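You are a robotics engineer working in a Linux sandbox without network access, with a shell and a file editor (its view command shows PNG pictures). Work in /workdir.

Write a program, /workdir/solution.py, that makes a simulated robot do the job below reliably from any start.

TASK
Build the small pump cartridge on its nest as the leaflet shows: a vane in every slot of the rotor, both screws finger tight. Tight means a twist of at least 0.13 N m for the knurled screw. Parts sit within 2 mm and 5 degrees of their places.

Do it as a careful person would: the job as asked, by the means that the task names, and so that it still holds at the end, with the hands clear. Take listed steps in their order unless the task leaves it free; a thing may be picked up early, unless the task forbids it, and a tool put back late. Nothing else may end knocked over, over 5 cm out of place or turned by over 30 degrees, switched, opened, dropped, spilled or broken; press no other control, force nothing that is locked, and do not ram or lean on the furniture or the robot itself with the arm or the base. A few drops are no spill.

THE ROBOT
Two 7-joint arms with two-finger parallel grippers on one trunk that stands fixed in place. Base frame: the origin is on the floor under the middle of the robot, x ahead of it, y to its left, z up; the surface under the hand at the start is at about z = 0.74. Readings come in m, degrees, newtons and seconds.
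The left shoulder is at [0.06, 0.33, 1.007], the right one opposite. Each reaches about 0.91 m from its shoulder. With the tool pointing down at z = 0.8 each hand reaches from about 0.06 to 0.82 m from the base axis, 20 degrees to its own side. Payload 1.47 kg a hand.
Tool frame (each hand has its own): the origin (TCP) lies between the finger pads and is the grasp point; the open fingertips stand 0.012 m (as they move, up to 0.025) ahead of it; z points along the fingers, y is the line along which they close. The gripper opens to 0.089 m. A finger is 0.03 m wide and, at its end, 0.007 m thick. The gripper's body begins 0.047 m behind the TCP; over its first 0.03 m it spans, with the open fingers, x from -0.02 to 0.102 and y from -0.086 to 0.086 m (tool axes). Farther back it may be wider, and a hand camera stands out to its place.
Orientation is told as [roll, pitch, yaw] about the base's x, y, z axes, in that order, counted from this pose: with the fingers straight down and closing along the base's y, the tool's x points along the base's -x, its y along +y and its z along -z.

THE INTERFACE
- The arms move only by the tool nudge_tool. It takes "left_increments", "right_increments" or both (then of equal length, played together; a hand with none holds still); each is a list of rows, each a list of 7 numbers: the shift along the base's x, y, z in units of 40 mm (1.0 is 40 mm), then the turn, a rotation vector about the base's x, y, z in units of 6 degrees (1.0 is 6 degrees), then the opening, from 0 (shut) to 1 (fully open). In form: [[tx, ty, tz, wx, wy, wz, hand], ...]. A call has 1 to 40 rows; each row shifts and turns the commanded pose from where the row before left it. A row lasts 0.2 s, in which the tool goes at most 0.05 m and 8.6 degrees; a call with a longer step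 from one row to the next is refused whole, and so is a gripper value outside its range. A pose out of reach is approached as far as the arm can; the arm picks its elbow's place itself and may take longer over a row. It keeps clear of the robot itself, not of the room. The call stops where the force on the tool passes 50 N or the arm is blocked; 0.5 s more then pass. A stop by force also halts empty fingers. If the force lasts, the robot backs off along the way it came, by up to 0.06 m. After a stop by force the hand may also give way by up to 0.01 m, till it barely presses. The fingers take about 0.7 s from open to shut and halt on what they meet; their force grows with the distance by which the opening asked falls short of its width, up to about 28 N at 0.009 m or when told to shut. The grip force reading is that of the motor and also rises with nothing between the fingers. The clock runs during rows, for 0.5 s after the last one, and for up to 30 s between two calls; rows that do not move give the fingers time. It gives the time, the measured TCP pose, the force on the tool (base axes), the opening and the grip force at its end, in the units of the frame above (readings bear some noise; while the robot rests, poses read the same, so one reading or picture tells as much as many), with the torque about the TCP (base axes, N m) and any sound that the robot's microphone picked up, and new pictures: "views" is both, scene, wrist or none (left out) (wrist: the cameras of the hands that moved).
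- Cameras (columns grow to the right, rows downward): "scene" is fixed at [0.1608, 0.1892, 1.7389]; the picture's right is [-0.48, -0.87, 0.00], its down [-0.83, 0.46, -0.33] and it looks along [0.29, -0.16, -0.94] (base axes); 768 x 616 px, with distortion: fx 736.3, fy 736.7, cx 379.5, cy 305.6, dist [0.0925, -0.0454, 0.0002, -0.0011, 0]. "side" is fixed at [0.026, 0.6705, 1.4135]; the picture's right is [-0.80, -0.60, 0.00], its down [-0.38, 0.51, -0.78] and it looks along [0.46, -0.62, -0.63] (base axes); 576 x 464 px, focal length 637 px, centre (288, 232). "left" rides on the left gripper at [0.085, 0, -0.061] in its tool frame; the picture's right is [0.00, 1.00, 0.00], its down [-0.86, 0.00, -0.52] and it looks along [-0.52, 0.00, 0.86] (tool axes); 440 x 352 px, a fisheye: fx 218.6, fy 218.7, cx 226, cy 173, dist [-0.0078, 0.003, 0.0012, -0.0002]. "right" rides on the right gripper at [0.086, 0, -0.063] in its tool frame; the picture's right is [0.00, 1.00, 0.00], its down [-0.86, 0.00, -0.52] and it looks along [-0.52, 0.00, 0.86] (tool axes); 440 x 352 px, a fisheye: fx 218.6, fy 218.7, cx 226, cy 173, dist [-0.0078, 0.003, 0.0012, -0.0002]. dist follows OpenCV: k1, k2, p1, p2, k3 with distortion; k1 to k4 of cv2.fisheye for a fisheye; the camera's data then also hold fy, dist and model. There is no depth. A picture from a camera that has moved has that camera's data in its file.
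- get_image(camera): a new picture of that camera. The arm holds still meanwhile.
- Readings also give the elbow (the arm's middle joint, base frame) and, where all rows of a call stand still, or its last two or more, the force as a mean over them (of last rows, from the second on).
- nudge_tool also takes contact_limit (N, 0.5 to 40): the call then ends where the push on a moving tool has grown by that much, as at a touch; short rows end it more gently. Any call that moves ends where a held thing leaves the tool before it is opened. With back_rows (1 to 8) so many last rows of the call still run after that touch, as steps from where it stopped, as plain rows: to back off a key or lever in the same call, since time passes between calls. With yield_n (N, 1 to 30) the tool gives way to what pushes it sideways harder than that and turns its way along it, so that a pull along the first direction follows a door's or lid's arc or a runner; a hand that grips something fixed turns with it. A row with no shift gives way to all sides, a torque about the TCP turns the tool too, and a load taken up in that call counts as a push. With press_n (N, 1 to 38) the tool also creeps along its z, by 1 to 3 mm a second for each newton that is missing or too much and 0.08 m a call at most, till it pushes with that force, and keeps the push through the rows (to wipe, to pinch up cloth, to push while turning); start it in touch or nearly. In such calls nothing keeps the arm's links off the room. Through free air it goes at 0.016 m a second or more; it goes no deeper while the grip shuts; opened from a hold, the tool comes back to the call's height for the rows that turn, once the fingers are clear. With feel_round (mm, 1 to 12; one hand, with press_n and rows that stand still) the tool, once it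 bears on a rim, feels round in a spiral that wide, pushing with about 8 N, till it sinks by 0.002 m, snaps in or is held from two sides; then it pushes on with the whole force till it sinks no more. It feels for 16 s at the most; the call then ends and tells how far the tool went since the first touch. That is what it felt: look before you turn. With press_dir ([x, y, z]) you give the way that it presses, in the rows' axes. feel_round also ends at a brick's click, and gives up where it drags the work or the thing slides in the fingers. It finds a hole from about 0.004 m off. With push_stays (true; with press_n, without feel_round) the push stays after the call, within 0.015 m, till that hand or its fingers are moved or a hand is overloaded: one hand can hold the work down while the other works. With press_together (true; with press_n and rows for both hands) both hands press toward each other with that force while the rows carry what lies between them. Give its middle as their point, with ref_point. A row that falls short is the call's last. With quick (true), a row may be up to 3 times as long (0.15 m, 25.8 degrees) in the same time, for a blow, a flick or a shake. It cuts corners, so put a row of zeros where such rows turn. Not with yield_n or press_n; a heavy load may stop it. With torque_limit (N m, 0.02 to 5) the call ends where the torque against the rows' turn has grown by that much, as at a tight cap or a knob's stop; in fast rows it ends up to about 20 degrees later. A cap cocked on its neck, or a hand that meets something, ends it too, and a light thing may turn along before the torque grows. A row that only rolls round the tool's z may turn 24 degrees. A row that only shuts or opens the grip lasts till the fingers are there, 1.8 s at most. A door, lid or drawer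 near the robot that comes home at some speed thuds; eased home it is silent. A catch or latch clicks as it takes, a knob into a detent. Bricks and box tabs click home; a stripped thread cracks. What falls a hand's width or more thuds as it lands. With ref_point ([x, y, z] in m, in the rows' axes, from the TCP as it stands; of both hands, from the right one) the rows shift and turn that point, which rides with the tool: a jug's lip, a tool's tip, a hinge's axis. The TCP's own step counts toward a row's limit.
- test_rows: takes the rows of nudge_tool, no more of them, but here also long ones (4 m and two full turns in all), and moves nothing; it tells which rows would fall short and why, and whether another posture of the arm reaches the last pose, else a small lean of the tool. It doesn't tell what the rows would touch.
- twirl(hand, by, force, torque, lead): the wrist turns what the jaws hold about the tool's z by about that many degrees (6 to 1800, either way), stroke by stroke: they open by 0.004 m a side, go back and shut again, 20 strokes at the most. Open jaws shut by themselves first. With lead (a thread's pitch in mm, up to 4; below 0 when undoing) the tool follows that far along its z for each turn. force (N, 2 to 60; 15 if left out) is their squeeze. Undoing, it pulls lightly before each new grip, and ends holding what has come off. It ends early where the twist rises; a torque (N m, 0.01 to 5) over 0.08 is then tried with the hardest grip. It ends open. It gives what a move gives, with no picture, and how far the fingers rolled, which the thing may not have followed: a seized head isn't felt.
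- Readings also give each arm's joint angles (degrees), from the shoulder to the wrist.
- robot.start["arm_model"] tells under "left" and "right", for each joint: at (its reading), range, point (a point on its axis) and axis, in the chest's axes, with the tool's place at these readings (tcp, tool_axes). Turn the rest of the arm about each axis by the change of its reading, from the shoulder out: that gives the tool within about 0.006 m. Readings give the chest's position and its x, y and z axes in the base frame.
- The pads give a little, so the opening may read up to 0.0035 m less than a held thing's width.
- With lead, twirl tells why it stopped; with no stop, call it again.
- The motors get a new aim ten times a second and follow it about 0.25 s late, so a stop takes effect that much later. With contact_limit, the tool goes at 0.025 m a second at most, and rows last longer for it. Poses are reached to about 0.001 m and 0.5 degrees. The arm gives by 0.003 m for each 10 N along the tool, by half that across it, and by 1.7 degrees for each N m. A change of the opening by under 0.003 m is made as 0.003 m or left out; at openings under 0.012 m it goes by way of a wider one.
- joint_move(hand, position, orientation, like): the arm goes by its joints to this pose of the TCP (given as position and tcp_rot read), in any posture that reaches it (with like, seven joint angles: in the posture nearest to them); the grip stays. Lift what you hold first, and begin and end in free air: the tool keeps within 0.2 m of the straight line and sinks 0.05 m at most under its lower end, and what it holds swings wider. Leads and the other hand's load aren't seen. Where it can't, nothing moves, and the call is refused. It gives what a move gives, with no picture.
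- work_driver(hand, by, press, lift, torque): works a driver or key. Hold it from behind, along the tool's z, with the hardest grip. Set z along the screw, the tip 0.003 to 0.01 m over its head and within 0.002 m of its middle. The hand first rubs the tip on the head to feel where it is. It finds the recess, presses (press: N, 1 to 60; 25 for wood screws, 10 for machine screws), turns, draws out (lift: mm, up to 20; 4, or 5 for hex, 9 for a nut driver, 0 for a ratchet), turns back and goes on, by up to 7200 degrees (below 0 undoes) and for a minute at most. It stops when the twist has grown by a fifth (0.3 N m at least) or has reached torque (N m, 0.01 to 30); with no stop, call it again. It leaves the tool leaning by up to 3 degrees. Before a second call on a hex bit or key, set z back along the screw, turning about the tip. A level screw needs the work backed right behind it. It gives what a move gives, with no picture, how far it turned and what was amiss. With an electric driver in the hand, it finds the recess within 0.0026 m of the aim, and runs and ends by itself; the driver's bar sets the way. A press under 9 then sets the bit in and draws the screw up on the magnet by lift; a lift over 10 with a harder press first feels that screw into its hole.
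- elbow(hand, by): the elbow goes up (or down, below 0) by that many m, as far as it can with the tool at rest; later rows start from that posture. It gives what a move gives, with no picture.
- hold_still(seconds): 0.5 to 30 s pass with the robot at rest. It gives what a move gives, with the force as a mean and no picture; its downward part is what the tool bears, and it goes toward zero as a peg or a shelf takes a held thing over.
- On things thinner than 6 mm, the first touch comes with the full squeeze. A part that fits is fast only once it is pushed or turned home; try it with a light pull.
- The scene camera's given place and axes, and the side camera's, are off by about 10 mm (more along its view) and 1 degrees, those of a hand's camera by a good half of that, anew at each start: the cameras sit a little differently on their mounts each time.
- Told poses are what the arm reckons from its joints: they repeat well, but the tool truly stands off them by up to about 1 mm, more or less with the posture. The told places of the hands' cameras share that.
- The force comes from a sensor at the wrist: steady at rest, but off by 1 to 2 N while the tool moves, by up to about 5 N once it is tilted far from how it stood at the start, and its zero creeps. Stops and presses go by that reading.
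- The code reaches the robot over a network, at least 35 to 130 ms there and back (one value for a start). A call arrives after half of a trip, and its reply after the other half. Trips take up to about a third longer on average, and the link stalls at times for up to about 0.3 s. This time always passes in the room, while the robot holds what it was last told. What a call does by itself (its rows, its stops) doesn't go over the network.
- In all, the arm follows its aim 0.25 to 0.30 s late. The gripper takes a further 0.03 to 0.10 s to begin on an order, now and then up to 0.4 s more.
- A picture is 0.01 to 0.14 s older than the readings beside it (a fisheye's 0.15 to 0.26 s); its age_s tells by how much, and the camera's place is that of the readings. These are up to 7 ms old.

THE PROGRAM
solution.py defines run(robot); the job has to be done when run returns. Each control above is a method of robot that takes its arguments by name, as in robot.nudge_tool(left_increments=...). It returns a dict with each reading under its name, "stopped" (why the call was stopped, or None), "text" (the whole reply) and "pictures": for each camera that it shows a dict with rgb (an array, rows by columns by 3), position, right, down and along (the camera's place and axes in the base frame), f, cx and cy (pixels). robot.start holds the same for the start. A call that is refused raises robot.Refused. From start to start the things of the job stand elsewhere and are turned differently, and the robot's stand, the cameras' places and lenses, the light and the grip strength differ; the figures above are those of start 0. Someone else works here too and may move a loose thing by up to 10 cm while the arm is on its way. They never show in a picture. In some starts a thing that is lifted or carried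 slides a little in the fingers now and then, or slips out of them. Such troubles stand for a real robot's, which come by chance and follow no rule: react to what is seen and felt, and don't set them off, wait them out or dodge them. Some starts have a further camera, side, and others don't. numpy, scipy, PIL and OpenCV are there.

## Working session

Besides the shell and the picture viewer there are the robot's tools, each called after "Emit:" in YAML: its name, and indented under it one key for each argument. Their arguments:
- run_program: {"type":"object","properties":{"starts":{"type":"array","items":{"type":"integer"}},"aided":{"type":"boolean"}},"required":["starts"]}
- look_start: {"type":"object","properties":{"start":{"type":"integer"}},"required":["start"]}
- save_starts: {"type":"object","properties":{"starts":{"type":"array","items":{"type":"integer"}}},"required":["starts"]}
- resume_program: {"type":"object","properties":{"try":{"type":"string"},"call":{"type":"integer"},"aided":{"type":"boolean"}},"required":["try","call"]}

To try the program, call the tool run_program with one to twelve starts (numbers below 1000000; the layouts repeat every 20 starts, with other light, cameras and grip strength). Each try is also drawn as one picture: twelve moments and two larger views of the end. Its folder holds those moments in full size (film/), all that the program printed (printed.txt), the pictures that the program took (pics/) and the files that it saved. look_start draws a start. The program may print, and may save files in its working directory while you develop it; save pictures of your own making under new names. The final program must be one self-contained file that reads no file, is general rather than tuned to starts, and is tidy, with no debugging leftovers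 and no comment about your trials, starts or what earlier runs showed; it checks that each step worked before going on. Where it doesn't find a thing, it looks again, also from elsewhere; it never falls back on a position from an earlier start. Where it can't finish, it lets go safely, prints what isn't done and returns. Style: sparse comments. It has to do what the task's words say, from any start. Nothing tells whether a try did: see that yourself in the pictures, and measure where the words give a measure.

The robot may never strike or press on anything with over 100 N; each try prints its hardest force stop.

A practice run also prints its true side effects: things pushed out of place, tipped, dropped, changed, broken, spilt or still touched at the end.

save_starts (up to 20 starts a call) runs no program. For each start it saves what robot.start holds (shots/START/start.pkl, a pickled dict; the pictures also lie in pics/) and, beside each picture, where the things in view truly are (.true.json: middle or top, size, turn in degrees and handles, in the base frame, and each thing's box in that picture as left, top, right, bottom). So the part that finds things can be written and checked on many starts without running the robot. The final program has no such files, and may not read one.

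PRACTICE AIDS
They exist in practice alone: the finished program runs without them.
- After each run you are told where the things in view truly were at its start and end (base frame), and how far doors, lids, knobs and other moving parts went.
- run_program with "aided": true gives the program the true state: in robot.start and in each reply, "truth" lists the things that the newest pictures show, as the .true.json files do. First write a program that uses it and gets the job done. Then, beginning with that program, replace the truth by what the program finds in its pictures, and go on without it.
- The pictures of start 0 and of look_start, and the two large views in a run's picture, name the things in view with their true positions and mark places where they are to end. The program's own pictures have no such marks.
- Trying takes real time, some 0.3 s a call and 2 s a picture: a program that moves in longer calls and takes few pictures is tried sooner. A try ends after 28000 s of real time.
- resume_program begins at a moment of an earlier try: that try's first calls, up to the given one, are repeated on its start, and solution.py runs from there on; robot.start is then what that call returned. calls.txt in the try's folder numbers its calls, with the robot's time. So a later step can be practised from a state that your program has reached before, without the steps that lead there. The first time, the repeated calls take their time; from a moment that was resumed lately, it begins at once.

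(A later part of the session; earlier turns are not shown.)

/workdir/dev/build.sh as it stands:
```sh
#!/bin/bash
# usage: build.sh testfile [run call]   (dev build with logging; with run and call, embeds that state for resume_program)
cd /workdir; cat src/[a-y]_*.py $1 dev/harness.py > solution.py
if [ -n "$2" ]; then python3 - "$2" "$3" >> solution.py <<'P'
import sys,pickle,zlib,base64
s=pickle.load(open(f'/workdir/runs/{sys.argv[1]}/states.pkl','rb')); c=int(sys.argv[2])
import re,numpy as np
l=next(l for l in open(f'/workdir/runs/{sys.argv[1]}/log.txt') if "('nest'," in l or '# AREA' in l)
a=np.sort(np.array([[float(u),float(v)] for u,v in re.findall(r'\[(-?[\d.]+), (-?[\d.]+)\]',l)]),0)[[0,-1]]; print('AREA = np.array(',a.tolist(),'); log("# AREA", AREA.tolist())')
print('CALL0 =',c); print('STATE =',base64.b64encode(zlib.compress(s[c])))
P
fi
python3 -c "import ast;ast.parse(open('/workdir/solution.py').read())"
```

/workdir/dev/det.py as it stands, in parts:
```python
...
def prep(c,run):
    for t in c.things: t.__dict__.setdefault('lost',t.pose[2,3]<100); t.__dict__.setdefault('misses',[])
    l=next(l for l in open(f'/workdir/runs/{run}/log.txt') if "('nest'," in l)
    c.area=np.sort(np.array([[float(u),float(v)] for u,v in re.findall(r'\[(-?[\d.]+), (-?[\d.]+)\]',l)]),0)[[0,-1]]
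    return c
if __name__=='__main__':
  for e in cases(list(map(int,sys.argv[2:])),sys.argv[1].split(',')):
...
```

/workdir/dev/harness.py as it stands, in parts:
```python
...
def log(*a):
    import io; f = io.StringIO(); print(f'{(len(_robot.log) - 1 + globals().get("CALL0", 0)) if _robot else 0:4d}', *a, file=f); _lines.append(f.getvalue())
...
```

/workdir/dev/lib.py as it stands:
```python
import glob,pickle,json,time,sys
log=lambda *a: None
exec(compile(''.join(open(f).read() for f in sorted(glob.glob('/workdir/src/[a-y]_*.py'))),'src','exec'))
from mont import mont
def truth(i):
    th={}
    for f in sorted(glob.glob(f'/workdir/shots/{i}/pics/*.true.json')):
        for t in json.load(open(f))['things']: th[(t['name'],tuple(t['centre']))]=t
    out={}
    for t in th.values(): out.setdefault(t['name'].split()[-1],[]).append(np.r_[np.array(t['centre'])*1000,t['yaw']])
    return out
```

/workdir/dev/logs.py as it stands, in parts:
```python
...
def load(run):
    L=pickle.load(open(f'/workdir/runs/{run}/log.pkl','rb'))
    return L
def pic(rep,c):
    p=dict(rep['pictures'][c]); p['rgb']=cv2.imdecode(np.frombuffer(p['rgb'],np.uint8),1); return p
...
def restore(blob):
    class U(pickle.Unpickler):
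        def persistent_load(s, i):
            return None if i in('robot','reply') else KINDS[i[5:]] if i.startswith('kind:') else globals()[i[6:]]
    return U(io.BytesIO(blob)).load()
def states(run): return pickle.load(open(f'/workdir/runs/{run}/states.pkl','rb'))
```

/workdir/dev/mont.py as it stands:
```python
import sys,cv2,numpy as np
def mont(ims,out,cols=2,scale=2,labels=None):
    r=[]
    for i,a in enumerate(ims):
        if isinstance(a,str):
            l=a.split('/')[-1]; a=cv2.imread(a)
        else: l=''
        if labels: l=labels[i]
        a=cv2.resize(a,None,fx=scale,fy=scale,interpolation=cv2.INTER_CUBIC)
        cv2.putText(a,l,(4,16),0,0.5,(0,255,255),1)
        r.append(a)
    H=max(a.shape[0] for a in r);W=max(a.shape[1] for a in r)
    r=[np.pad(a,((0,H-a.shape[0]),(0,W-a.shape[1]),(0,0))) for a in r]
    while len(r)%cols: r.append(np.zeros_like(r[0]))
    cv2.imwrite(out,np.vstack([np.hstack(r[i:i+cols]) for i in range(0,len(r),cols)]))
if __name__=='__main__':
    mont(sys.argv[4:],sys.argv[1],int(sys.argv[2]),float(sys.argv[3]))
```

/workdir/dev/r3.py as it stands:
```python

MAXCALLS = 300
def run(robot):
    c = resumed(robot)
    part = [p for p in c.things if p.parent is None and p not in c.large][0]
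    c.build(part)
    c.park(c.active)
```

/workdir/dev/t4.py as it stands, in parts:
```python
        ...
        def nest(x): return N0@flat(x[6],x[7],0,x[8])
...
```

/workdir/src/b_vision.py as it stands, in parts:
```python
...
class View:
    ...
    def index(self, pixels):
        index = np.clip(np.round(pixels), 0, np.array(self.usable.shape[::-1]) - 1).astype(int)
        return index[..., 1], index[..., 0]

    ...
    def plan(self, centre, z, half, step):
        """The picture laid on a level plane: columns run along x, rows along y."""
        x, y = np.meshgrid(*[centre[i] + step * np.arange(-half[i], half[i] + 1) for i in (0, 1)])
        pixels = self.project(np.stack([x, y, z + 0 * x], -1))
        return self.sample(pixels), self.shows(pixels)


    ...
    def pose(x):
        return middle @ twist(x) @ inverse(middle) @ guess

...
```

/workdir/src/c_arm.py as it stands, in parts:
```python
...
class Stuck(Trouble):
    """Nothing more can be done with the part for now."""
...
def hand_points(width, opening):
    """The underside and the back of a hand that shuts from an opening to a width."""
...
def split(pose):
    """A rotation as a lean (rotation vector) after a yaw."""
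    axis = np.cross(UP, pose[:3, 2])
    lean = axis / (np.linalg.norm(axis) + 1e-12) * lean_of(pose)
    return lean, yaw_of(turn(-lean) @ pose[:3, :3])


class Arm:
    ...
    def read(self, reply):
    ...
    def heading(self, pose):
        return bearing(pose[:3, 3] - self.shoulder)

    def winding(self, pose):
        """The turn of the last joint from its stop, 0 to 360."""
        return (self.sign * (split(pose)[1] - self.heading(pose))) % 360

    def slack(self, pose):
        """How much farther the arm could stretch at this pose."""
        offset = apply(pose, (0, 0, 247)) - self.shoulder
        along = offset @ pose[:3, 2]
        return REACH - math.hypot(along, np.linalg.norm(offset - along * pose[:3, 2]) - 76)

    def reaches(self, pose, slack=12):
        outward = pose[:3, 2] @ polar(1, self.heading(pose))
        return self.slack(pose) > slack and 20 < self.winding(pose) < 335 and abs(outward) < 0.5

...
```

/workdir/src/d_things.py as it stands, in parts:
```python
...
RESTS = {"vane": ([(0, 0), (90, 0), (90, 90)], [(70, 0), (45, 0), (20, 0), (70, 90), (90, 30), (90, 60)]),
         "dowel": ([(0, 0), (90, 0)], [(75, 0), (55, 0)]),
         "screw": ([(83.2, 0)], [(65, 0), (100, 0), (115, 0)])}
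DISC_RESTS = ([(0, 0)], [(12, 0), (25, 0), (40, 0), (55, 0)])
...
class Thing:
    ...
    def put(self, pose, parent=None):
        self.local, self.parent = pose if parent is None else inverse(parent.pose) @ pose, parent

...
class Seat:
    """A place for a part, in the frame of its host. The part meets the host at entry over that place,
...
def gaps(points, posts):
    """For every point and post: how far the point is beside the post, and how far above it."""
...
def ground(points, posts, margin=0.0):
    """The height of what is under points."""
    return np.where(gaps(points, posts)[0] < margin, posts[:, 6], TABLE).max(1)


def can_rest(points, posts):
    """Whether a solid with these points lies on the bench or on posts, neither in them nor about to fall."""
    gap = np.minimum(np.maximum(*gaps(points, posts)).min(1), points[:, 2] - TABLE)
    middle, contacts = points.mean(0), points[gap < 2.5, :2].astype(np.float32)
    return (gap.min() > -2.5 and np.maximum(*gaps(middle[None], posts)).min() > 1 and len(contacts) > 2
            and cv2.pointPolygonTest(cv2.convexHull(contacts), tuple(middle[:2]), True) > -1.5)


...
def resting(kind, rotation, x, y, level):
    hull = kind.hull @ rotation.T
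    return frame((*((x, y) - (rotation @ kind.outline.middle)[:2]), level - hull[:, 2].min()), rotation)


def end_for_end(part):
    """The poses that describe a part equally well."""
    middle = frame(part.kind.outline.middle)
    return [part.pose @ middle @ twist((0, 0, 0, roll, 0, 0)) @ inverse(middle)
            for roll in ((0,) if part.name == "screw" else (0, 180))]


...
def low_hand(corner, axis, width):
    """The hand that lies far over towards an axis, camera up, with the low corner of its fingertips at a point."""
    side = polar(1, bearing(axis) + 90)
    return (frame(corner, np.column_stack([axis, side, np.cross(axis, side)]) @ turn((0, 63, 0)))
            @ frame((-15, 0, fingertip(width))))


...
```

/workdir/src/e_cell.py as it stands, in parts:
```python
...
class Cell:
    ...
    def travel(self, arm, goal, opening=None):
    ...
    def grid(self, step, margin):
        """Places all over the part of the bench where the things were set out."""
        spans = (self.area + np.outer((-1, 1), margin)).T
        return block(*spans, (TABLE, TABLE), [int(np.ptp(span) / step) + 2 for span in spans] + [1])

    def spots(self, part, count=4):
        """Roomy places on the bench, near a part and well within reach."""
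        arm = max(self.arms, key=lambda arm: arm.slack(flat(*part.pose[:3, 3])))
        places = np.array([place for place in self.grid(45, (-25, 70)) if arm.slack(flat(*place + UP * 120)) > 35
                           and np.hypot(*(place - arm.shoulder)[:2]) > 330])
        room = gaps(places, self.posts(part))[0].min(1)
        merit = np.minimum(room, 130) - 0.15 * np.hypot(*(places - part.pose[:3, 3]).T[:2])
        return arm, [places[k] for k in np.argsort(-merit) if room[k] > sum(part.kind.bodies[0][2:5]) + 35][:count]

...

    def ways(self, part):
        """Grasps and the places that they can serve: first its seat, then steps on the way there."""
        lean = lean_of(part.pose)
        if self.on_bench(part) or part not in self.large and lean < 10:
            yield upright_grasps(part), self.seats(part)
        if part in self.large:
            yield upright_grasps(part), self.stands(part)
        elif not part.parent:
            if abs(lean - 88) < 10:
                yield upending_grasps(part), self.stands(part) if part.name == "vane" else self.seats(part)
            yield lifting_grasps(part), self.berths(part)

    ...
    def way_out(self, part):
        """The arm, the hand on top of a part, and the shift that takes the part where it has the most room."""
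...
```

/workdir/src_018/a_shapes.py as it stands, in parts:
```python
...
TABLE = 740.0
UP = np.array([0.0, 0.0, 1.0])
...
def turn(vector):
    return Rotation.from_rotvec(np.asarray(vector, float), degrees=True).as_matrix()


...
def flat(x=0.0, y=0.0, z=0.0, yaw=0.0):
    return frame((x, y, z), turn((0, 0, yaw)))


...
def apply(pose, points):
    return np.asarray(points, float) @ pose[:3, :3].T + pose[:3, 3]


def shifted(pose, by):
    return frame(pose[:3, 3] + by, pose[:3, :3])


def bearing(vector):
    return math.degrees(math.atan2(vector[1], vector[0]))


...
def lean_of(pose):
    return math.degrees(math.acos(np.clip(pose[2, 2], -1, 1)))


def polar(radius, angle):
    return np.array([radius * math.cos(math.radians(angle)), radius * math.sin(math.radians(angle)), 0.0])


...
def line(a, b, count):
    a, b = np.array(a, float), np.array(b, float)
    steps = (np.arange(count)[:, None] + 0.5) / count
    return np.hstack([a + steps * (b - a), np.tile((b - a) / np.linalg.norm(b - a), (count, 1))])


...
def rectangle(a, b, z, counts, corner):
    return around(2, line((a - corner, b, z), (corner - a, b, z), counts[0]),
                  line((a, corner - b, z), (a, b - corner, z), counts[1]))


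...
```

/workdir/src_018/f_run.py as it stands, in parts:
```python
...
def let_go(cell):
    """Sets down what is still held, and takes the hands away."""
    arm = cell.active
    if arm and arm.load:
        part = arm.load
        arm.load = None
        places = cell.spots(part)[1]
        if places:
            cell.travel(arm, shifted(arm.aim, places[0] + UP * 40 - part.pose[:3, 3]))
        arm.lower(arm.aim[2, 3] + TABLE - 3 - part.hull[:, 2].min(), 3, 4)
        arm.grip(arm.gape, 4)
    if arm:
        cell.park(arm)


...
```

```bash
cd /workdir && grep -v -e locate -e swing -e measure runs/020_start18/log.txt | cut -c1-200; bash dev/build.sh dev/r3.py 018_start2 426
```

```text
   0 # AREA [[424.0, -222.0], [650.0, 299.0]]
 270 # advance vane t 518.7
 270 way out left [-51.96  30.     0.  ] room 2.4215269836316775 lean 0.0 at [  9.   -4.  -24.3]
 276 touch 0.12305112853596256 [ 0.   0.3 -0.1]
 277 press 0.02305112853605351 [-0.3  0.6  1.4]
 278 dragged [-52.75  29.23  -1.58] [ 0.   0.3 -0.7]
 279 # hunt vane t 544.8
 287 look_for [508.92 -39.86] [(0.67, [496.0, -31.0, 6.0], 89, False), (0.28, [495.0, -29.0, 12.0], 0, False), (0.27, [485.0, 80.0, 16.0], 88, False)]
 287 found [([0.496, -0.032, 0.746], -1.0, 90)]
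 287 # advance vane t None
 287 plan vane ('right', 43.8, 'w', 24, 'lean', 12, 12, 'room', 3.7, 12.0, 'wind', 216, 180, None, [588.0, -241.0])
 292 spot 0.37 0.5 [-0.33  0.2   0.  ]
 295 grip 23.6 [ 0.9 -0.4  0.9] [ 0.09  0.68 -0.14 -0.18 -0.2  -0.1 ]
 299 over [ 1.9   0.65 -0.13  0.2 ] [ 1.1 -0.5  0.8]
 301 down 0 [ 2.79  0.89 -0.08  0.2 ] [ 1.2 -0.7  0.8]
 302 seated [ 0.52 -0.7  -0.25  0.3 ] [ 0.  -0.6  4.1]
 304 truth []
 304 # hunt vane t 611.9
 312 look_for [ 590.02 -252.69] [(np.float64(0.85), [592.0, -253.0, 2.0], 90, False), (np.float64(0.85), [592.0, -253.0, 2.0], 90, False), (np.float64(0.85), [592.0, -253.0, 2.0], 90, False)]
 312 found [([0.592, -0.253, 0.742], 9.0, 90)]
 312 # advance vane t None
 312 plan vane ('right', 24.4, 'w', 11, 'lean', 63, 27, 'room', 1.8, 11.6, 'wind', 271, 271, None, [590.0, -297.0])
 314 spot 0.59 -0.2 [ 0.34 -0.85  0.  ]
 317 floor False 0.9751621931246746 [1.3 0.1 2.4]
 318 grip 10.6 [1.3 0.4 2.1] [-0.2  -0.35 -0.4  -0.06  0.    0.23]
 326 over [-0.42 -0.2   3.11 -0.01] [ 1.5 -0.1  0.7]
 328 down 0 [ 0.78  0.    4.11 -0.01] [ 1.4 -0.1  0.7]
 329 seated [ 0.44 -0.64 -0.35  0.09] [ 1.8 -0.3  1.5]
 331 truth [('vane', [0.591, -0.298, 0.752], 0.0, 0)]
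 331 # hunt vane t 677.5
 339 look_for [ 590.02 -296.77] [(np.float64(0.73), [591.0, -298.0, 12.0], 0, False), (np.float64(0.71), [591.0, -298.0, 12.0], 0, False), (np.float64(0.63), [591.0, -298.0, 12.0], 1, False)]
 339 found [([0.591, -0.298, 0.752], 0.0, 0)]
 339 # advance vane t None
 339 plan vane ('right', 10.1, 'w', 4, 'lean', 0, 0, 'room', 20.0, 5.2, 'wind', 189, 159, 'rotor', [537.0, -17.0])
 341 spot 0.65 2.7 [-0.1  0.5 -0. ]
 344 grip 3.4 [ 0.8 -0.1  0.8] [-0.42  0.29  0.93  0.   -0.1   0.02]
 350 over [ 0.32  0.17 26.75 -0.04] [ 0.8 -0.5  0.5]
 352 down 0 [ 0.32  0.67 14.15 -0.04] [ 0.5 -0.3  0.7]
 352 root from 22.43437816598688 camera inside
 353 root at 21.10079175494506 0.5191503549035146
 353 seated [-0.21  0.81 13.85 -0.04] [ 0.1 -0.7  0.6]
 356 truth [('vane', [0.538, -0.017, 0.792], 55.0, 0)]
```

Emit:
resume_program:
  try: "018_start2"
  call: 426
  aided: true

```text
start 2: the program ran to its end; ended at 1789 s after 300 calls; force stops 0; side effects: vc screw is still touched; picture: runs/021_start2/film.png
truly, at the start (base frame, m): outlet plate middle [0.694, 0.096, 0.75], turned -153.0 degrees; small cam ring middle [0.484, 0.252, 0.752], turned 72.0 degrees; slotted rotor middle [0.508, 0.069, 0.752], turned 98.0 degrees; small vane middle [0.487, -0.042, 0.757], turned -15.0 degrees; small vane middle [0.478, -0.075, 0.757], turned -15.0 degrees; small vane middle [0.469, -0.108, 0.757], turned -15.0 degrees; small vane middle [0.46, -0.14, 0.757], turned -15.0 degrees; small vane middle [0.451, -0.173, 0.757], turned -15.0 degrees; small vane middle [0.525, -0.052, 0.757], turned -15.0 degrees; small vane middle [0.516, -0.085, 0.757], turned -15.0 degrees; small vane middle [0.508, -0.118, 0.757], turned -15.0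 degrees; small vane middle [0.499, -0.151, 0.757], turned -15.0 degrees; small vane middle [0.49, -0.184, 0.757], turned -15.0 degrees; inlet cover middle [0.625, 0.36, 0.753], turned 166.0 degrees; short dowel middle [0.612, -0.065, 0.771], turned -88.0 degrees; short dowel middle [0.613, -0.105, 0.771], turned -88.0 degrees
truly, at the end (base frame, m): outlet plate middle [0.6, 0.099, 0.77], turned -89.0 degrees; small cam ring middle [0.6, 0.1, 0.792], turned 91.0 degrees; slotted rotor middle [0.6, 0.1, 0.792], turned 91.0 degrees; small vane middle [0.588, 0.082, 0.792], turned 55.0 degrees; small vane middle [0.621, 0.093, 0.792], turned -17.0 degrees; small vane middle [0.58, 0.106, 0.792], turned -19.0 degrees; small vane middle [0.623, 0.107, 0.792], turned 17.0 degrees; small vane middle [0.58, 0.093, 0.792], turned 20.0 degrees; small vane middle [0.588, 0.117, 0.792], turned -54.0 degrees; small vane middle [0.613, 0.082, 0.792], turned -53.0 degrees; small vane middle [0.6, 0.079, 0.792], turned 91.0 degrees; small vane middle [0.6, 0.121, 0.792], turned 90.0 degrees; small vane middle [0.613, 0.117, 0.792], turned 54.0 degrees; inlet cover middle [0.6, 0.1, 0.817], turned 91.0 degrees; short dowel middle [0.565, 0.099, 0.798], turned -90.0 degrees; short dowel middle [0.636, 0.1, 0.797], turned -90.0 degrees
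speed) + self.still(rest), **options)
           ~~~~~~~~~^^^^^^^^^^^^^^^^^^^^^^^^^^^^^^^^^^^^^^^^^^^^^^^^^^^^^^^^^^
  File "solution.py", line 611, in send
    self.read(self.robot.nudge_tool(**{f"{self.side}_increments": part.tolist()}, **options))
              ~~~~~~~~~~~~~~~~~~~~~^^^^^^^^^^^^^^^^^^^^^^^^^^^^^^^^^^^^^^^^^^^^^^^^^^^^^^^^^
  File "solution.py", line 1729, in call
    if len(s.log) > globals().get('MAXCALLS', 1500): raise RuntimeError('dev cap on calls')
                                                     ^^^^^^^^^^^^^^^^^^^^^^^^^^^^^^^^^^^^^^
RuntimeError: dev cap on calls

 502    STOP stopped in row 15 (right hand): the held thing left the tool; the commanded pose is now the measu
 502 TROUBLE the screw slipped out of the fingers
 real 968 cpu 373
```

```bash
cd /workdir; grep -v -e locate -e swing -e measure runs/021_start2/log.txt | sed 's/np.float64//g' | cut -c1-200 | head -80
```

```text
   0 # AREA [[493.0, -140.0], [698.0, 339.0]]
 426 # advance screw t 762.6
 426 way out right [ 30.64 -25.71   0.  ] room 5 lean 0.0 at [ -3.    0.  -24.3]
 431 # hunt screw t 775.7
 439 look_for [589.1   21.01] [(0.22, [515.0, -30.0, 20.0], 83, False), (0.19, [515.0, -31.0, 20.0], 83, False), (0.18, [515.0, -27.0, 17.0], 81, False)]
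 447 look_for [592.7   15.91] [(0.22, [516.0, -30.0, 20.0], 83, False), (0.2, [515.0, -29.0, 20.0], 83, False), (0.19, [515.0, -30.0, 20.0], 83, False)]
 455 look_for [490.3   15.91] [(0.42, [575.0, 120.0, 118.0], 83, False), (0.24, [575.0, 120.0, 117.0], 84, False), (0.23, [587.0, 137.0, 118.0], 83, False)]
 465 look_for [575.14 119.64] [(0.11, [554.0, 116.0, 15.0], 83, False), (0.11, [553.0, 110.0, 15.0], 83, False), (0.1, [591.0, 147.0, 15.0], 83, False)]
 476 look_for [695.1   15.91] [(0.13, [650.0, 113.0, 15.0], 83, False), (0.13, [581.0, 114.0, 118.0], 83, False), (0.12, [607.0, -47.0, 30.0], 83, False)]
 484 look_for [592.7  215.51] [(0.21, [555.0, 116.0, 15.0], 83, False), (0.13, [567.0, 137.0, 15.0], 83, False), (0.13, [601.0, 171.0, 15.0], 83, False)]
 495 look_for [ 592.7  -183.69] [(0.91, [616.0, -185.0, 40.0], 0, True), (0.15, [468.0, -197.0, 19.0], 87, False), (0.15, [536.0, -81.0, 17.0], 82, False)]
 495 found []
 495 # advance screw t None
 495 plan screw ('right', 6.6, 'w', 18.5, 'lean', 0, 0, 'room', 20.0, 11.7, 'wind', 303, 296, 'cover', [626.0, 76.0])
 500 grip 17.7 [ 0.6 -0.4 -0.1] [-0.11 -0.18 -0.01 -0.   -0.1  -0.08]
 502 TROUBLE the screw slipped out of the fingers
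 503 # hunt screw t 1015.8
 511 look_for [624.18  53.78] [((0.72), [616.0, 13.0, 12.0], 76, False), ((0.24), [513.0, -28.0, 20.0], 83, False), ((0.24), [515.0, -28.0, 20.0], 83, False)]
 511 found []
 511 # advance screw t None
 511 way out right [ 45.96 -38.57   0.  ] room 5 lean 0.0 at [  9.    0.  -24.3]
 515 touch -0.7883411617808633 [ 0.5 -0.7  0.4]
 516 press -1.1883411617809543 [0.3 0.  1.8]
 517 dragged [ 45.61 -38.68  -1.79] [ 0.5 -0.3 -0.2]
 518 # hunt screw t 1073.8
 526 look_for [615.63  13.22] [((0.79), [604.0, -22.0, 7.0], 83, False), ((0.79), [604.0, -22.0, 7.0], 83, False), ((0.79), [604.0, -22.0, 7.0], 83, False)]
 526 found []
 526 # advance screw t None
 526 way out right [60.  0.  0.] room 5 lean 0.0 at [ -3.    0.  -24.3]
 529 touch -1.8492994382168035 [ 0.9 -0.5  0.9]
 530 press -1.94929943821694 [0.7 0.  3.3]
 531 dragged [60.09 -1.13 -3.45] [ 0.5 -0.6  0.1]
 532 # hunt screw t 1123.8
 540 look_for [604.15 -21.97] [((0.79), [629.0, -28.0, 7.0], 83, False), ((0.79), [629.0, -28.0, 7.0], 83, False), ((0.79), [629.0, -28.0, 7.0], 83, False)]
 540 found []
 540 # advance screw t None
 540 way out right [60.  0.  0.] room 5 lean 0.0 at [ -3.    0.  -24.3]
 543 touch -1.5483580461119573 [ 0.7 -0.3  0.5]
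 544 press -1.64835804611198 [-0.2 -0.7  2.9]
 545 dragged [61.08 -1.52 -3.55] [ 0.6 -0.4 -0.1]
 546 # hunt screw t 1175.8
 555 look_for [628.93 -27.96] [((0.81), [647.0, -38.0, 7.0], 83, False), ((0.81), [647.0, -38.0, 7.0], 83, False), ((0.73), [647.0, -38.0, 7.0], 84, False)]
 555 found []
 555 # advance screw t None
 555 way out right [56.38 20.52  0.  ] room 5 lean 0.0 at [ -3.    0.  -24.3]
 558 touch -1.7457313170268662 [ 0.8 -0.1  0.6]
 559 press -1.845731317026889 [0.7 0.3 2.7]
 560 dragged [56.85 20.25 -3.35] [ 0.6 -0.2  0.3]
 561 # hunt screw t 1229.3
 569 look_for [647.45 -38.23] [((0.8), [661.0, -39.0, 7.0], 83, False), ((0.79), [661.0, -39.0, 7.0], 83, False), ((0.79), [661.0, -39.0, 7.0], 83, False)]
 569 found []
 569 # advance screw t None
 569 way out right [51.96 30.    0.  ] room 5 lean 0.0 at [  3.   -0.  -24.3]
 573 touch -1.4450092177329452 [0.8 0.  0.5]
 574 press -1.545009217732968 [ 0.  -0.1  2.4]
 575 dragged [52.87 31.36 -3.35] [0.5 0.1 0.3]
 576 # hunt screw t 1283.0
 584 look_for [660.83 -39.01] [((0.83), [666.0, -46.0, 7.0], 83, False), ((0.83), [666.0, -46.0, 7.0], 83, False), ((0.82), [666.0, -46.0, 7.0], 83, False)]
 584 found []
 584 # advance screw t None
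 584 way out right [45.96 38.57  0.  ] room 5 lean 0.0 at [  3.    0.  -24.3]
 587 touch -1.7497303139969063 [ 0.4 -0.3  0.5]
 588 press -1.849730313996929 [-0.1 -0.3  2.1]
 589 dragged [44.64 38.54 -3.45] [ 0.3 -0.4  0.3]
 590 # hunt screw t 1341.6
 598 look_for [665.97 -45.51] [((0.81), [677.0, -41.0, 7.0], 83, False), ((0.81), [677.0, -41.0, 7.0], 83, False), ((0.8), [677.0, -41.0, 7.0], 83, False)]
 598 found []
 598 # advance screw t None
 598 way out right [30.64 25.71  0.  ] room 5 lean 0.0 at [ -3.    0.  -24.3]
 601 touch -1.5440584026266606 [ 0.9 -0.3  1. ]
 602 press -1.6440584026266833 [1.  0.2 3. ]
 603 dragged [30.24 25.61 -1.34] [-0.8  0.   3.9]
 604 # hunt screw t 1392.7
 612 look_for [676.84 -40.88] [((0.82), [696.0, -30.0, 7.0], 83, False), ((0.81), [696.0, -30.0, 7.0], 83, False), ((0.81), [696.0, -30.0, 7.0], 83, False)]
 612 found []
 612 # advance screw t None
 612 way out right [10.   17.32  0.  ] room 5 lean 0.0 at [ -3.    0.  -24.3]
 615 touch -1.647286029389079 [0.6 0.  0.9]
 616 press -1.647286029389079 [0.5 0.2 3.1]
 617 dragged [10.64 16.01 -1.65] [ 0.6 -1.3  3.1]
```

View /workdir/runs/021_start2/film.png

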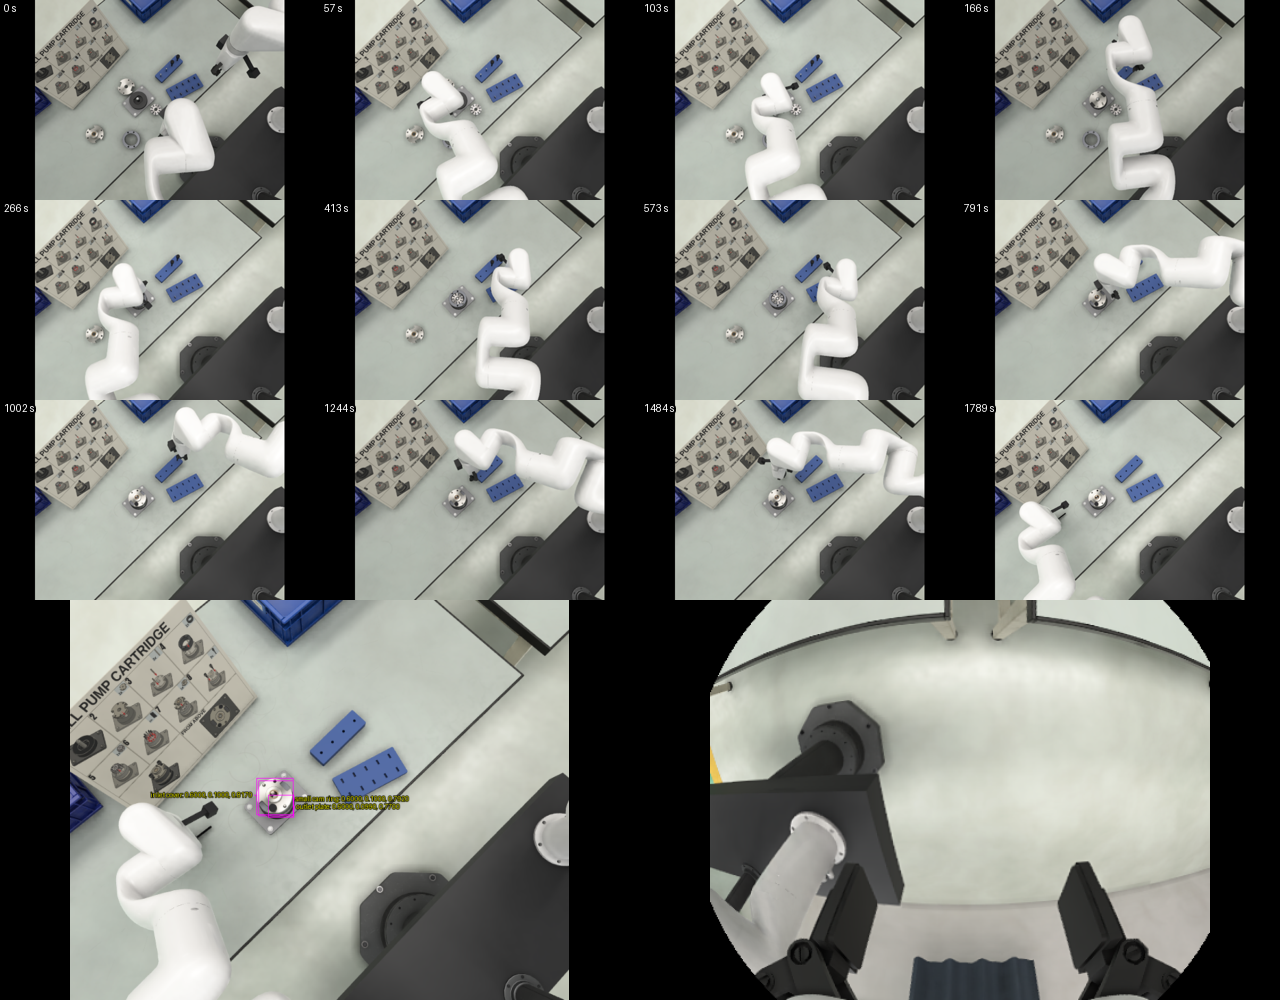

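```bash
cd /workdir && grep -v -e locate -e swing -e measure runs/021_start2/log.txt | sed 's/np.float64//g' | cut -c1-200 | sed -n 81,140p; cd dev; cat > w6.py <<'P'
from logs import *
import lib; lib.log=print
S=states('021_start2')
for call in (526,540,584):
    c=restore(S[call]); part=[p for p in c.things if p.parent is None and p not in c.large][0]
    posts=c.posts(part); print(call,apply(part.pose,part.kind.outline.middle),bearing(part.pose[:3,2]))
    for grasps,seats in c.ways(part):
        grasps=list(grasps); ok=[]
        for g in grasps:
            pick=g.part@g.hand; arms=[a for a in c.arms if a.reaches(pick) and a.reaches(shifted(pick,UP*80),4)]
            room=c.room(apply(pick,hand_points(g.width,g.opening)),posts)
            if len(grasps)<3: print('   ',room,[(round(a.slack(pick)),round(a.winding(pick))) for a in c.arms])
            if arms and room>1: ok.append((g,arms))
        print('  ',len(grasps),len(seats),len(ok),[(s.pose[:2,3].round(),round(bearing(s.pose[:3,2]))) for s in seats[:8]] if len(seats)<9 else '')
        for g,arms in sorted(ok,key=lambda o:o[0].cost)[:3]: print('      ',round(g.cost),[a.side for a in arms],[[(round(a.slack(s.pose@g.hand)),round(a.winding(s.pose@g.hand))) for a in arms] for s in seats[:8]])
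    print(c.spots(part,12)[0].side,[p[:2].round().tolist() for p in c.spots(part,12)[1]])
P
python3 w6.py
```

```text
 618 # hunt screw t 1443.3
 626 look_for [696.   -29.86] [((0.79), [702.0, -23.0, 7.0], 83, False), ((0.79), [702.0, -23.0, 7.0], 83, False), ((0.72), [702.0, -23.0, 7.0], 84, False)]
 626 found []
 626 # advance screw t None
 626 way out right [ 6.84 18.79  0.  ] room 5 lean 0.0 at [ -3.   -0.  -24.3]
 629 touch -1.746253391553637 [0.5 0.  0.5]
 630 press -1.746253391553637 [-0.6 -0.4  2.7]
 631 dragged [ 6.32 18.4  -1.65] [ 0.7 -0.8  3. ]
 632 # hunt screw t 1493.4
 640 look_for [702.26 -22.89] [((0.82), [708.0, -15.0, 7.0], 83, False), ((0.82), [708.0, -15.0, 7.0], 83, False), ((0.82), [708.0, -15.0, 7.0], 83, False)]
 640 found []
 640 # advance screw t None
 640 way out left [10.42 59.09  0.  ] room 5 lean 0.0 at [ -3.   -0.  -24.3]
 647 touch -0.8446256298080925 [-0.4  0.2  0.9]
 648 press -0.944625629808229 [-1.3  0.5  3.4]
 649 dragged [10.31 58.52 -2.44] [-0.2 -0.2  0.3]
 650 # hunt screw t 1553.1
 661 look_for [708.37 -14.79] [((0.82), [708.0, -4.0, 7.0], 83, False), ((0.81), [708.0, -4.0, 7.0], 83, False), ((0.77), [708.0, -3.0, 7.0], 83, False)]
 661 found []
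 661 # advance screw t None
 661 way out left [10.42 59.09  0.  ] room 5 lean 0.0 at [ -3.    0.  -24.3]
 668 touch -0.8480667013179755 [-0.4  0.1  0.8]
 669 press -0.8480667013179755 [-1.4  0.8  3.6]
 670 dragged [10.38 60.25 -2.25] [-0.2  0.1  0. ]
 671 # hunt screw t 1616.6
 682 look_for [708.14  -3.64] [((0.81), [708.0, 7.0, 7.0], 83, False), ((0.8), [708.0, 7.0, 7.0], 83, False), ((0.8), [708.0, 7.0, 7.0], 83, False)]
 682 found []
 682 # advance screw t None
 682 way out left [20.52 56.38  0.  ] room 5 lean 0.0 at [ -3.    0.  -24.3]
 688 touch -0.14959962743978394 [-0.2 -0.1  0.3]
 689 press -0.8495996274397157 [-0.8  0.3  2.2]
 690 dragged [21.22 57.5  -1.25] [-0.2  0.1  0. ]
 691 # hunt screw t 1679.8
 699 look_for [707.59   6.86] [((0.83), [711.0, 13.0, 7.0], 83, False), ((0.82), [711.0, 13.0, 7.0], 83, False), ((0.82), [711.0, 13.0, 7.0], 83, False)]
 699 found []
 699 # advance screw t None
 699 way out left [10.42 59.09  0.  ] room 5 lean 0.0 at [ -3.    0.  -24.3]
 702 touch -0.9508426535244325 [-0.6  0.4  0.8]
 703 press -1.0508426535244553 [-1.   0.8  3.1]
 704 dragged [ 9.82 60.41 -2.55] [-0.5 -0.1  0. ]
 705 # hunt screw t 1729.5
 714 look_for [710.85  13.4 ] [((0.83), [713.0, 23.0, 7.0], 83, False), ((0.83), [713.0, 23.0, 7.0], 83, False), ((0.83), [713.0, 23.0, 7.0], 83, False)]
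 714 found []
 714 # advance screw t None
 714 plan screw ('left', 12.2, 'w', 18.5, 'lean', 0, 0, 'room', 17.3, 20.0, 'wind', 171, 88, None, [668.0, 258.0])
 716 spot 0.83 0.2 [ 1.1  -0.66 -0.  ]
 719 grip 17.2 [-0.2  0.2  0.3] [ 0.84 -0.36  0.5   0.3  -0.   -0.23]
 726 Traceback (most recent call last):
  File "solution.py", line 1777, in run
    try: _run(r)
         ~~~~^^^
  File "solution.py", line 1713, in run
    c.build(part)
    ~~~~~~~^^^^^^
  File "solution.py", line 1465, in build
    self.advance(part)
    ~~~~~~~~~~~~^^^^^^
  File "solution.py", line 1769, in g
    return f(self, *a, **k)
  File "solution.py", line 1435, in advance
526 [604.15 -21.97 747.03] 143.16169885128042
    -0.9024229764218958 [(249, 176), (143, 249)]
   1 12 0 
   324 0 260 []
       5 ['left', 'right'] []
       5 ['left', 'right'] []
       5 ['right'] []
right []
540 [628.93 -27.96 747.03] 142.76070498783784
    -6.9597235971110365 [(227, 175), (130, 248)]
   1 12 0 
   324 0 151 []
       5 ['left', 'right'] []
       5 ['left', 'right'] []
       5 ['left', 'right'] []
right []
584 [665.97 -45.51 747.03] 143.022748787016
    -2.271591827052788 [(189, 175), (119, 245)]
   1 12 0 
   324 0 0 []
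right []
```

```bash
cd /workdir/dev; cat > w7.py <<'P'
from logs import *
import os
ims=[];lab=[]
for s in range(20):
    runs=[r for r in sorted(glob.glob(f'../runs/0*_start{s}')) if os.path.exists(r+'/log.txt') and "('nest'," in open(r+'/log.txt').read()]
    r=runs[-1].split('/')[-1]; L=load(r)
    i=next(i for i,l in enumerate(L) if l[0]=='get_image' and l[1]['camera']=='scene')
    v=View(pic(L[i][2],'scene'))
    l=next(l for l in open(f'../runs/{r}/log.txt') if "('nest'," in l)
    a=np.sort(np.array([[float(u),float(w)] for u,w in re.findall(r'\[(-?[\d.]+), (-?[\d.]+)\]',l)]),0)[[0,-1]]
    im,ok=v.plan((600,50),TABLE,(90,190),4); im=np.clip(im[...,::-1]*ok[...,None]*1.2,0,255).astype(np.uint8).copy()
    P=lambda p:(int((p[0]-600)/4+90),int((p[1]-50)/4+190))
    cv2.rectangle(im,P(a[0]),P(a[1]),(0,0,255),1)
    for y in (-400,0,400): cv2.line(im,P((240,y)),P((300,y)),(0,255,0),1)
    for x in (400,600,800): cv2.line(im,P((x,-710)),P((x,-660)),(0,255,0),1)
    ims.append(np.ascontiguousarray(im.transpose(1,0,2)[::-1,::-1])); lab.append(str(s)); print(s,a.ravel())
mont(ims,'/workdir/v/w2.png',4,1.0,lab)
P
python3 w7.py
```

```text
0 [ 395. -208.  578.  379.]
1 [ 386. -220.  608.  193.]
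2 [ 493. -140.  698.  339.]
3 [ 418. -132.  666.  460.]
4 [ 514. -172.  708.  416.]
5 [ 511. -110.  748.  376.]
6 [ 472. -180.  682.  388.]
7 [ 408. -278.  608.  334.]
8 [ 502. -192.  668.  408.]
9 [ 410. -200.  575.  427.]
10 [ 490. -155.  682.  403.]
11 [ 436. -222.  680.  350.]
12 [ 405. -245.  583.  358.]
13 [ 418. -218.  581.  302.]
14 [ 543. -282.  733.  225.]
15 [509. -70. 741. 451.]
16 [ 416. -155.  652.  283.]
17 [ 423. -142.  650.  387.]
18 [ 424. -222.  650.  299.]
19 [ 364. -165.  594.  324.]
```

View /workdir/v/w2.png

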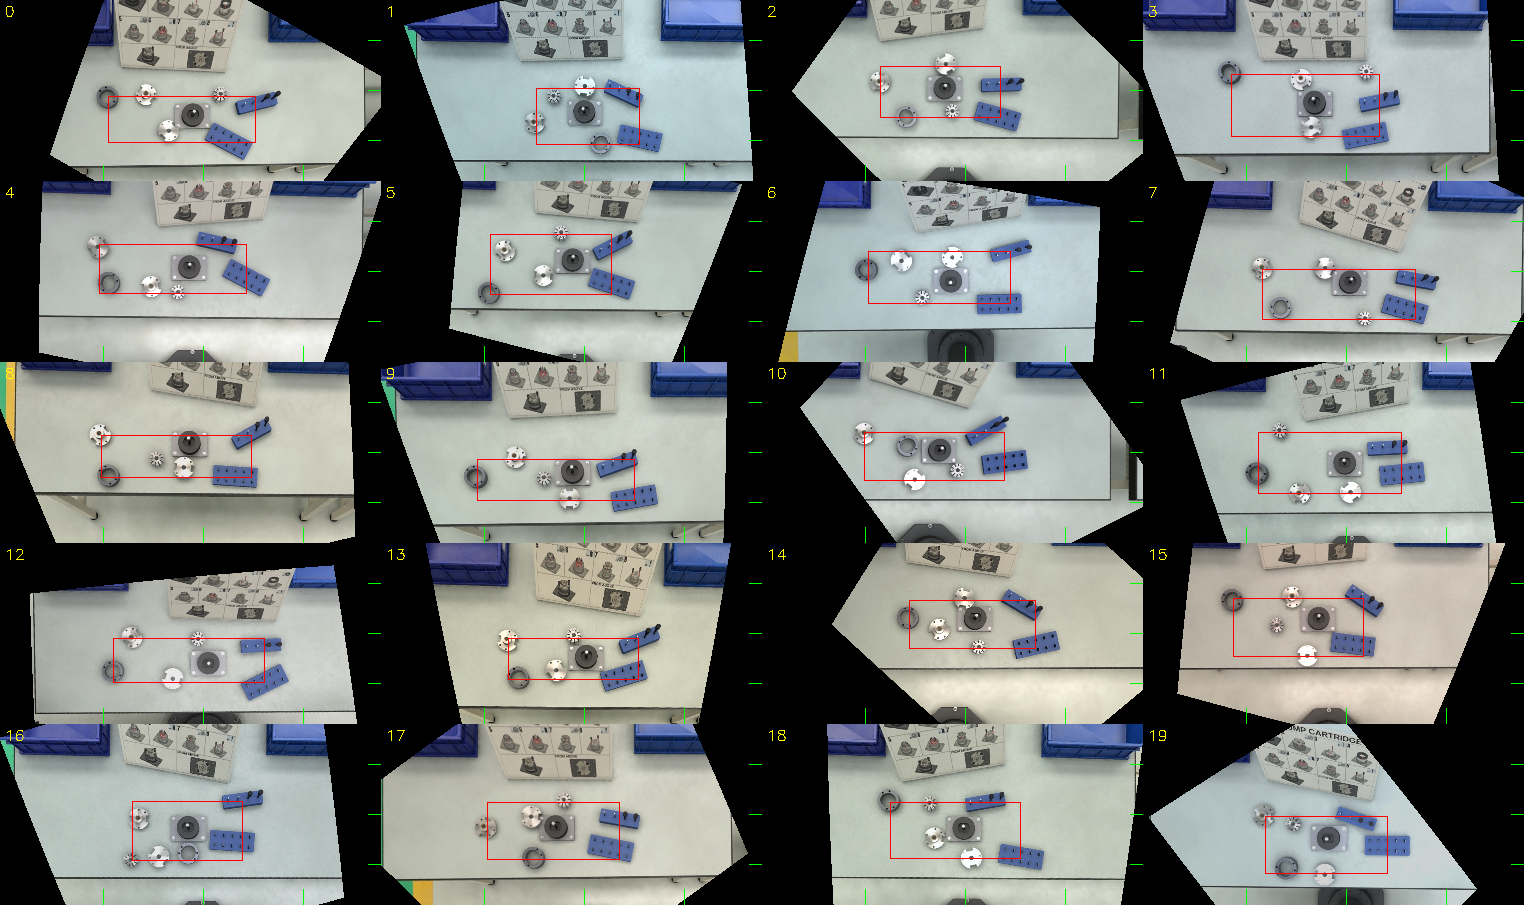

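```bash
cd /workdir && python3 - <<'P'
def sub(path, old, new):
    s = open(path).read()
    assert s.count(old) == 1, (path, old, s.count(old))
    open(path, 'w').write(s.replace(old, new))
E = 'src/e_cell.py'
s=open(E).read()
a=s.index('    def spots(self, part, count=4):'); b=s.index('    def ways(self, part):')
s=s[:a]+'''    def spots(self, part):
        """Roomy places on the bench near a part, the best first, each with an arm that can take it on to the nest."""
        def slack(arm, point):
            return arm.slack(flat(*point[:2], TABLE + 120))

        def able(point):
            least = min(35, max(slack(arm, point) for arm in self.arms))
            return [arm for arm in self.arms if slack(arm, point) >= least]

        places, here = self.grid(45, (-25, 230)), part.pose[:3, 3]
        room = gaps(places, self.posts(part))[0].min(1)
        for k in np.argsort(0.15 * np.hypot(*(places - here).T[:2]) - np.minimum(room, 130)):
            arms = [arm for arm in self.arms if slack(arm, places[k]) > 35 and np.hypot(*(places[k] - arm.shoulder)[:2]) > 330]
            if room[k] > sum(part.kind.bodies[0][2:5]) + 35 and set(arms) & set(able(here)):
                yield from ((arm, places[k]) for arm in able(self.nest.pose[:3, 3]) if arm in arms)

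    def stands(self, part):
        return [Seat(None, flat(*place, yaw), 0) for _, place in itertools.islice(self.spots(part), 8)
                for yaw in range(0, 360, 30)]

    def berths(self, part):
        """Places for a part as it lies, turned so that the hand has room to upend it."""
        points, posts, seats = hand_points(10, 40), self.posts(part), []
        for (arm, place), side in itertools.product(self.spots(part), (90, -90)):
            way = arm.heading(flat(*place)) + side
            hand = low_hand(place + UP * 4, polar(1, way), 10)
            if len(seats) < 16 and arm.reaches(hand) and self.room(apply(hand, points), posts) > 10:
                seats += [Seat(None, resting(part.kind, turn(UP * (way + half - bearing(part.pose[:3, 2])))
                                             @ part.pose[:3, :3], *place[:2], TABLE), 0)
                          for half in ((0,) if part.name == "screw" else (0, 180))]
        return seats

'''+s[b:]
open(E,'w').write(s)
sub('src/f_run.py','''        places = cell.spots(part)[1]
        if places:
            cell.travel(arm, shifted(arm.aim, places[0] + UP * 40 - part.pose[:3, 3]))
''','''        place = next((place for taker, place in cell.spots(part) if taker is arm), None)
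        if place is not None:
            cell.travel(arm, shifted(arm.aim, place + UP * 40 - part.pose[:3, 3]))
''')
P
cd dev; cat > mc.py <<'P'
# python3 mc.py NAME PART N [layouts]: planner on random fallen poses
from det import *
import os,lib
name,half,N=sys.argv[1],int(sys.argv[2]),int(sys.argv[3])
def state(s,name,nth):
    for r in sorted(glob.glob(f'../runs/01[358]_start{s}')+glob.glob(f'../runs/01[58]_start{s+20}')+glob.glob(f'../runs/01[1]_start{s}'))[::-1]:
        r=r.split('/')[-1]; ls=[l.split() for l in open(f'../runs/{r}/log.txt')]
        calls=[int(w[0]) for w in ls if w[1:2]==['#'] and w[2:4] in (['advance',name],['fit',name],['build',name],['install',name])]
        S=states(r)
        for call in calls[min(nth,len(calls)-1):] if calls else ():
            c=restore(S[call])
            if not hasattr(c,'area') or c.area is None: prep(c,r)
            for t in c.things: t.__dict__.setdefault('lost',False); t.misses=[]; t.sighted=[]
            if not any(t.lost or t.pose[2,3]<100 or t.parent is None and t not in c.large for t in c.things): return c
def drop(c,part,rng):
    kind=part.kind; posts=c.posts(part); a,b=part.pose[:2,3],c.nest.pose[:2,3]
    while True:
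        u=np.clip(rng.uniform(-.3,1.4),0,1); xy=a+u*(b-a)+rng.normal(0,40,2)
        level=RESTS.get(part.name,DISC_RESTS)[0]; rest=level[rng.integers(len(level))]
        R=turn(UP*rng.uniform(0,360))@turn((rest[0],0,0))@turn(UP*rest[1])
        p=settle(kind,R,xy,posts)
        if can_rest(apply(p,kind.hull),posts) and xy[0]>c.area[0,0]-70: return p
def settle(kind,R,xy,posts):
    p=resting(kind,R,*xy,TABLE); h=apply(p,kind.hull); return shifted(p,UP*max((ground(h,posts)-h[:,2]).max(),0))
if __name__=='__main__':
  for s in (list(map(int,sys.argv[4:])) or range(20))[half::2]:
    out=[]
    for k in range(N):
        rng=np.random.default_rng(1000*s+k); c=state(s,name,int(rng.integers(10 if name=='vane' else 2)) if name in('vane','dowel','screw') else 0)
        if c is None: out.append('nostate'); break
        part=next(t for t in c.things if t.name==name and t not in c.fitted)
        part.put(drop(c,part,rng)); start=(apply(part.pose,part.kind.outline.middle)-UP*TABLE).round(); chain=''; t0=time.time()
        for _ in range(7):
            part.put(max(end_for_end(part),key=lambda p:p[2,2]))
            try:
                arm,g,seat=c.plan(part); c.active=arm
                chain+='S' if seat.host else 'u' if lean_of(seat.pose)<1 and lean_of(g.part)>45 else 'm'
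                if seat.host: break
                part.put(seat.pose)
            except Cramped:
                try:
                    if part in c.large: raise Stuck()
                    arm,hand,shift=c.way_out(part); chain+='d'
                    part.put(settle(part.kind,part.pose[:3,:3],(apply(part.pose,part.kind.outline.middle)+shift)[:2],c.posts(part)))
                except Stuck: chain+='X'; break
        out.append(chain if chain[-1]=='S' and len(chain)<5 else f'[{k}:{chain} {start} lean {lean_of(part.pose):.0f}]')
    print(s,' '.join(out),flush=True)
P
grep -h "#" ../runs/013_start5/log.txt | head -5;  grep -h "#" ../runs/011_start0/log.txt | head -3; export OMP_NUM_THREADS=1 OPENBLAS_NUM_THREADS=1; time (python3 mc.py screw 0 8 > /tmp/mc0 & python3 mc.py screw 1 8 > /tmp/mc1; wait); sort -n /tmp/mc0 /tmp/mc1
```

```text
  32 # fit_part plate t None
  59 # fit_part dowel t None
 100 # fit_part dowel t None
 142 # fit_part ring t None
 173 # fit_part rotor t None
  32 # fit_part plate t None
  54 # fit_part dowel t None
  83 # fit_part dowel t None
0 S dmS mS S mS mS dS mS
1 mS mS mS mS S mS mS dS
2 [0:dddddmS [596.  56.  83.] lean 83] [1:dddddmS [ 684. -182.    7.] lean 83] mS [3:dddmS [ 678. -163.    7.] lean 83] S mS S mS
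3 mS mS mS mS mS dmS dS S
4 S mS S mS mS mS ddmS dmS
5 mS mS S mS mS mS [6:dddmS [754.   6.   7.] lean 83] S
6 mS mS S mS mS S mS mS
7 mS mS mS S S S S dS
8 nostate
9 nostate
10 nostate
11 nostate
12 mS dS mS mS S S mS dmS
13 nostate
14 nostate
15 nostate
16 [0:dddmS [ 727. -177.    7.] lean 83] [1:dddmS [ 698. -148.    7.] lean 83] mS mS mS mS [6:X [600. -16.  13.] lean 83] dmS
17 nostate
18 nostate
19 nostate
real	0m50.813s
user	1m1.022s
sys	0m7.571s
```

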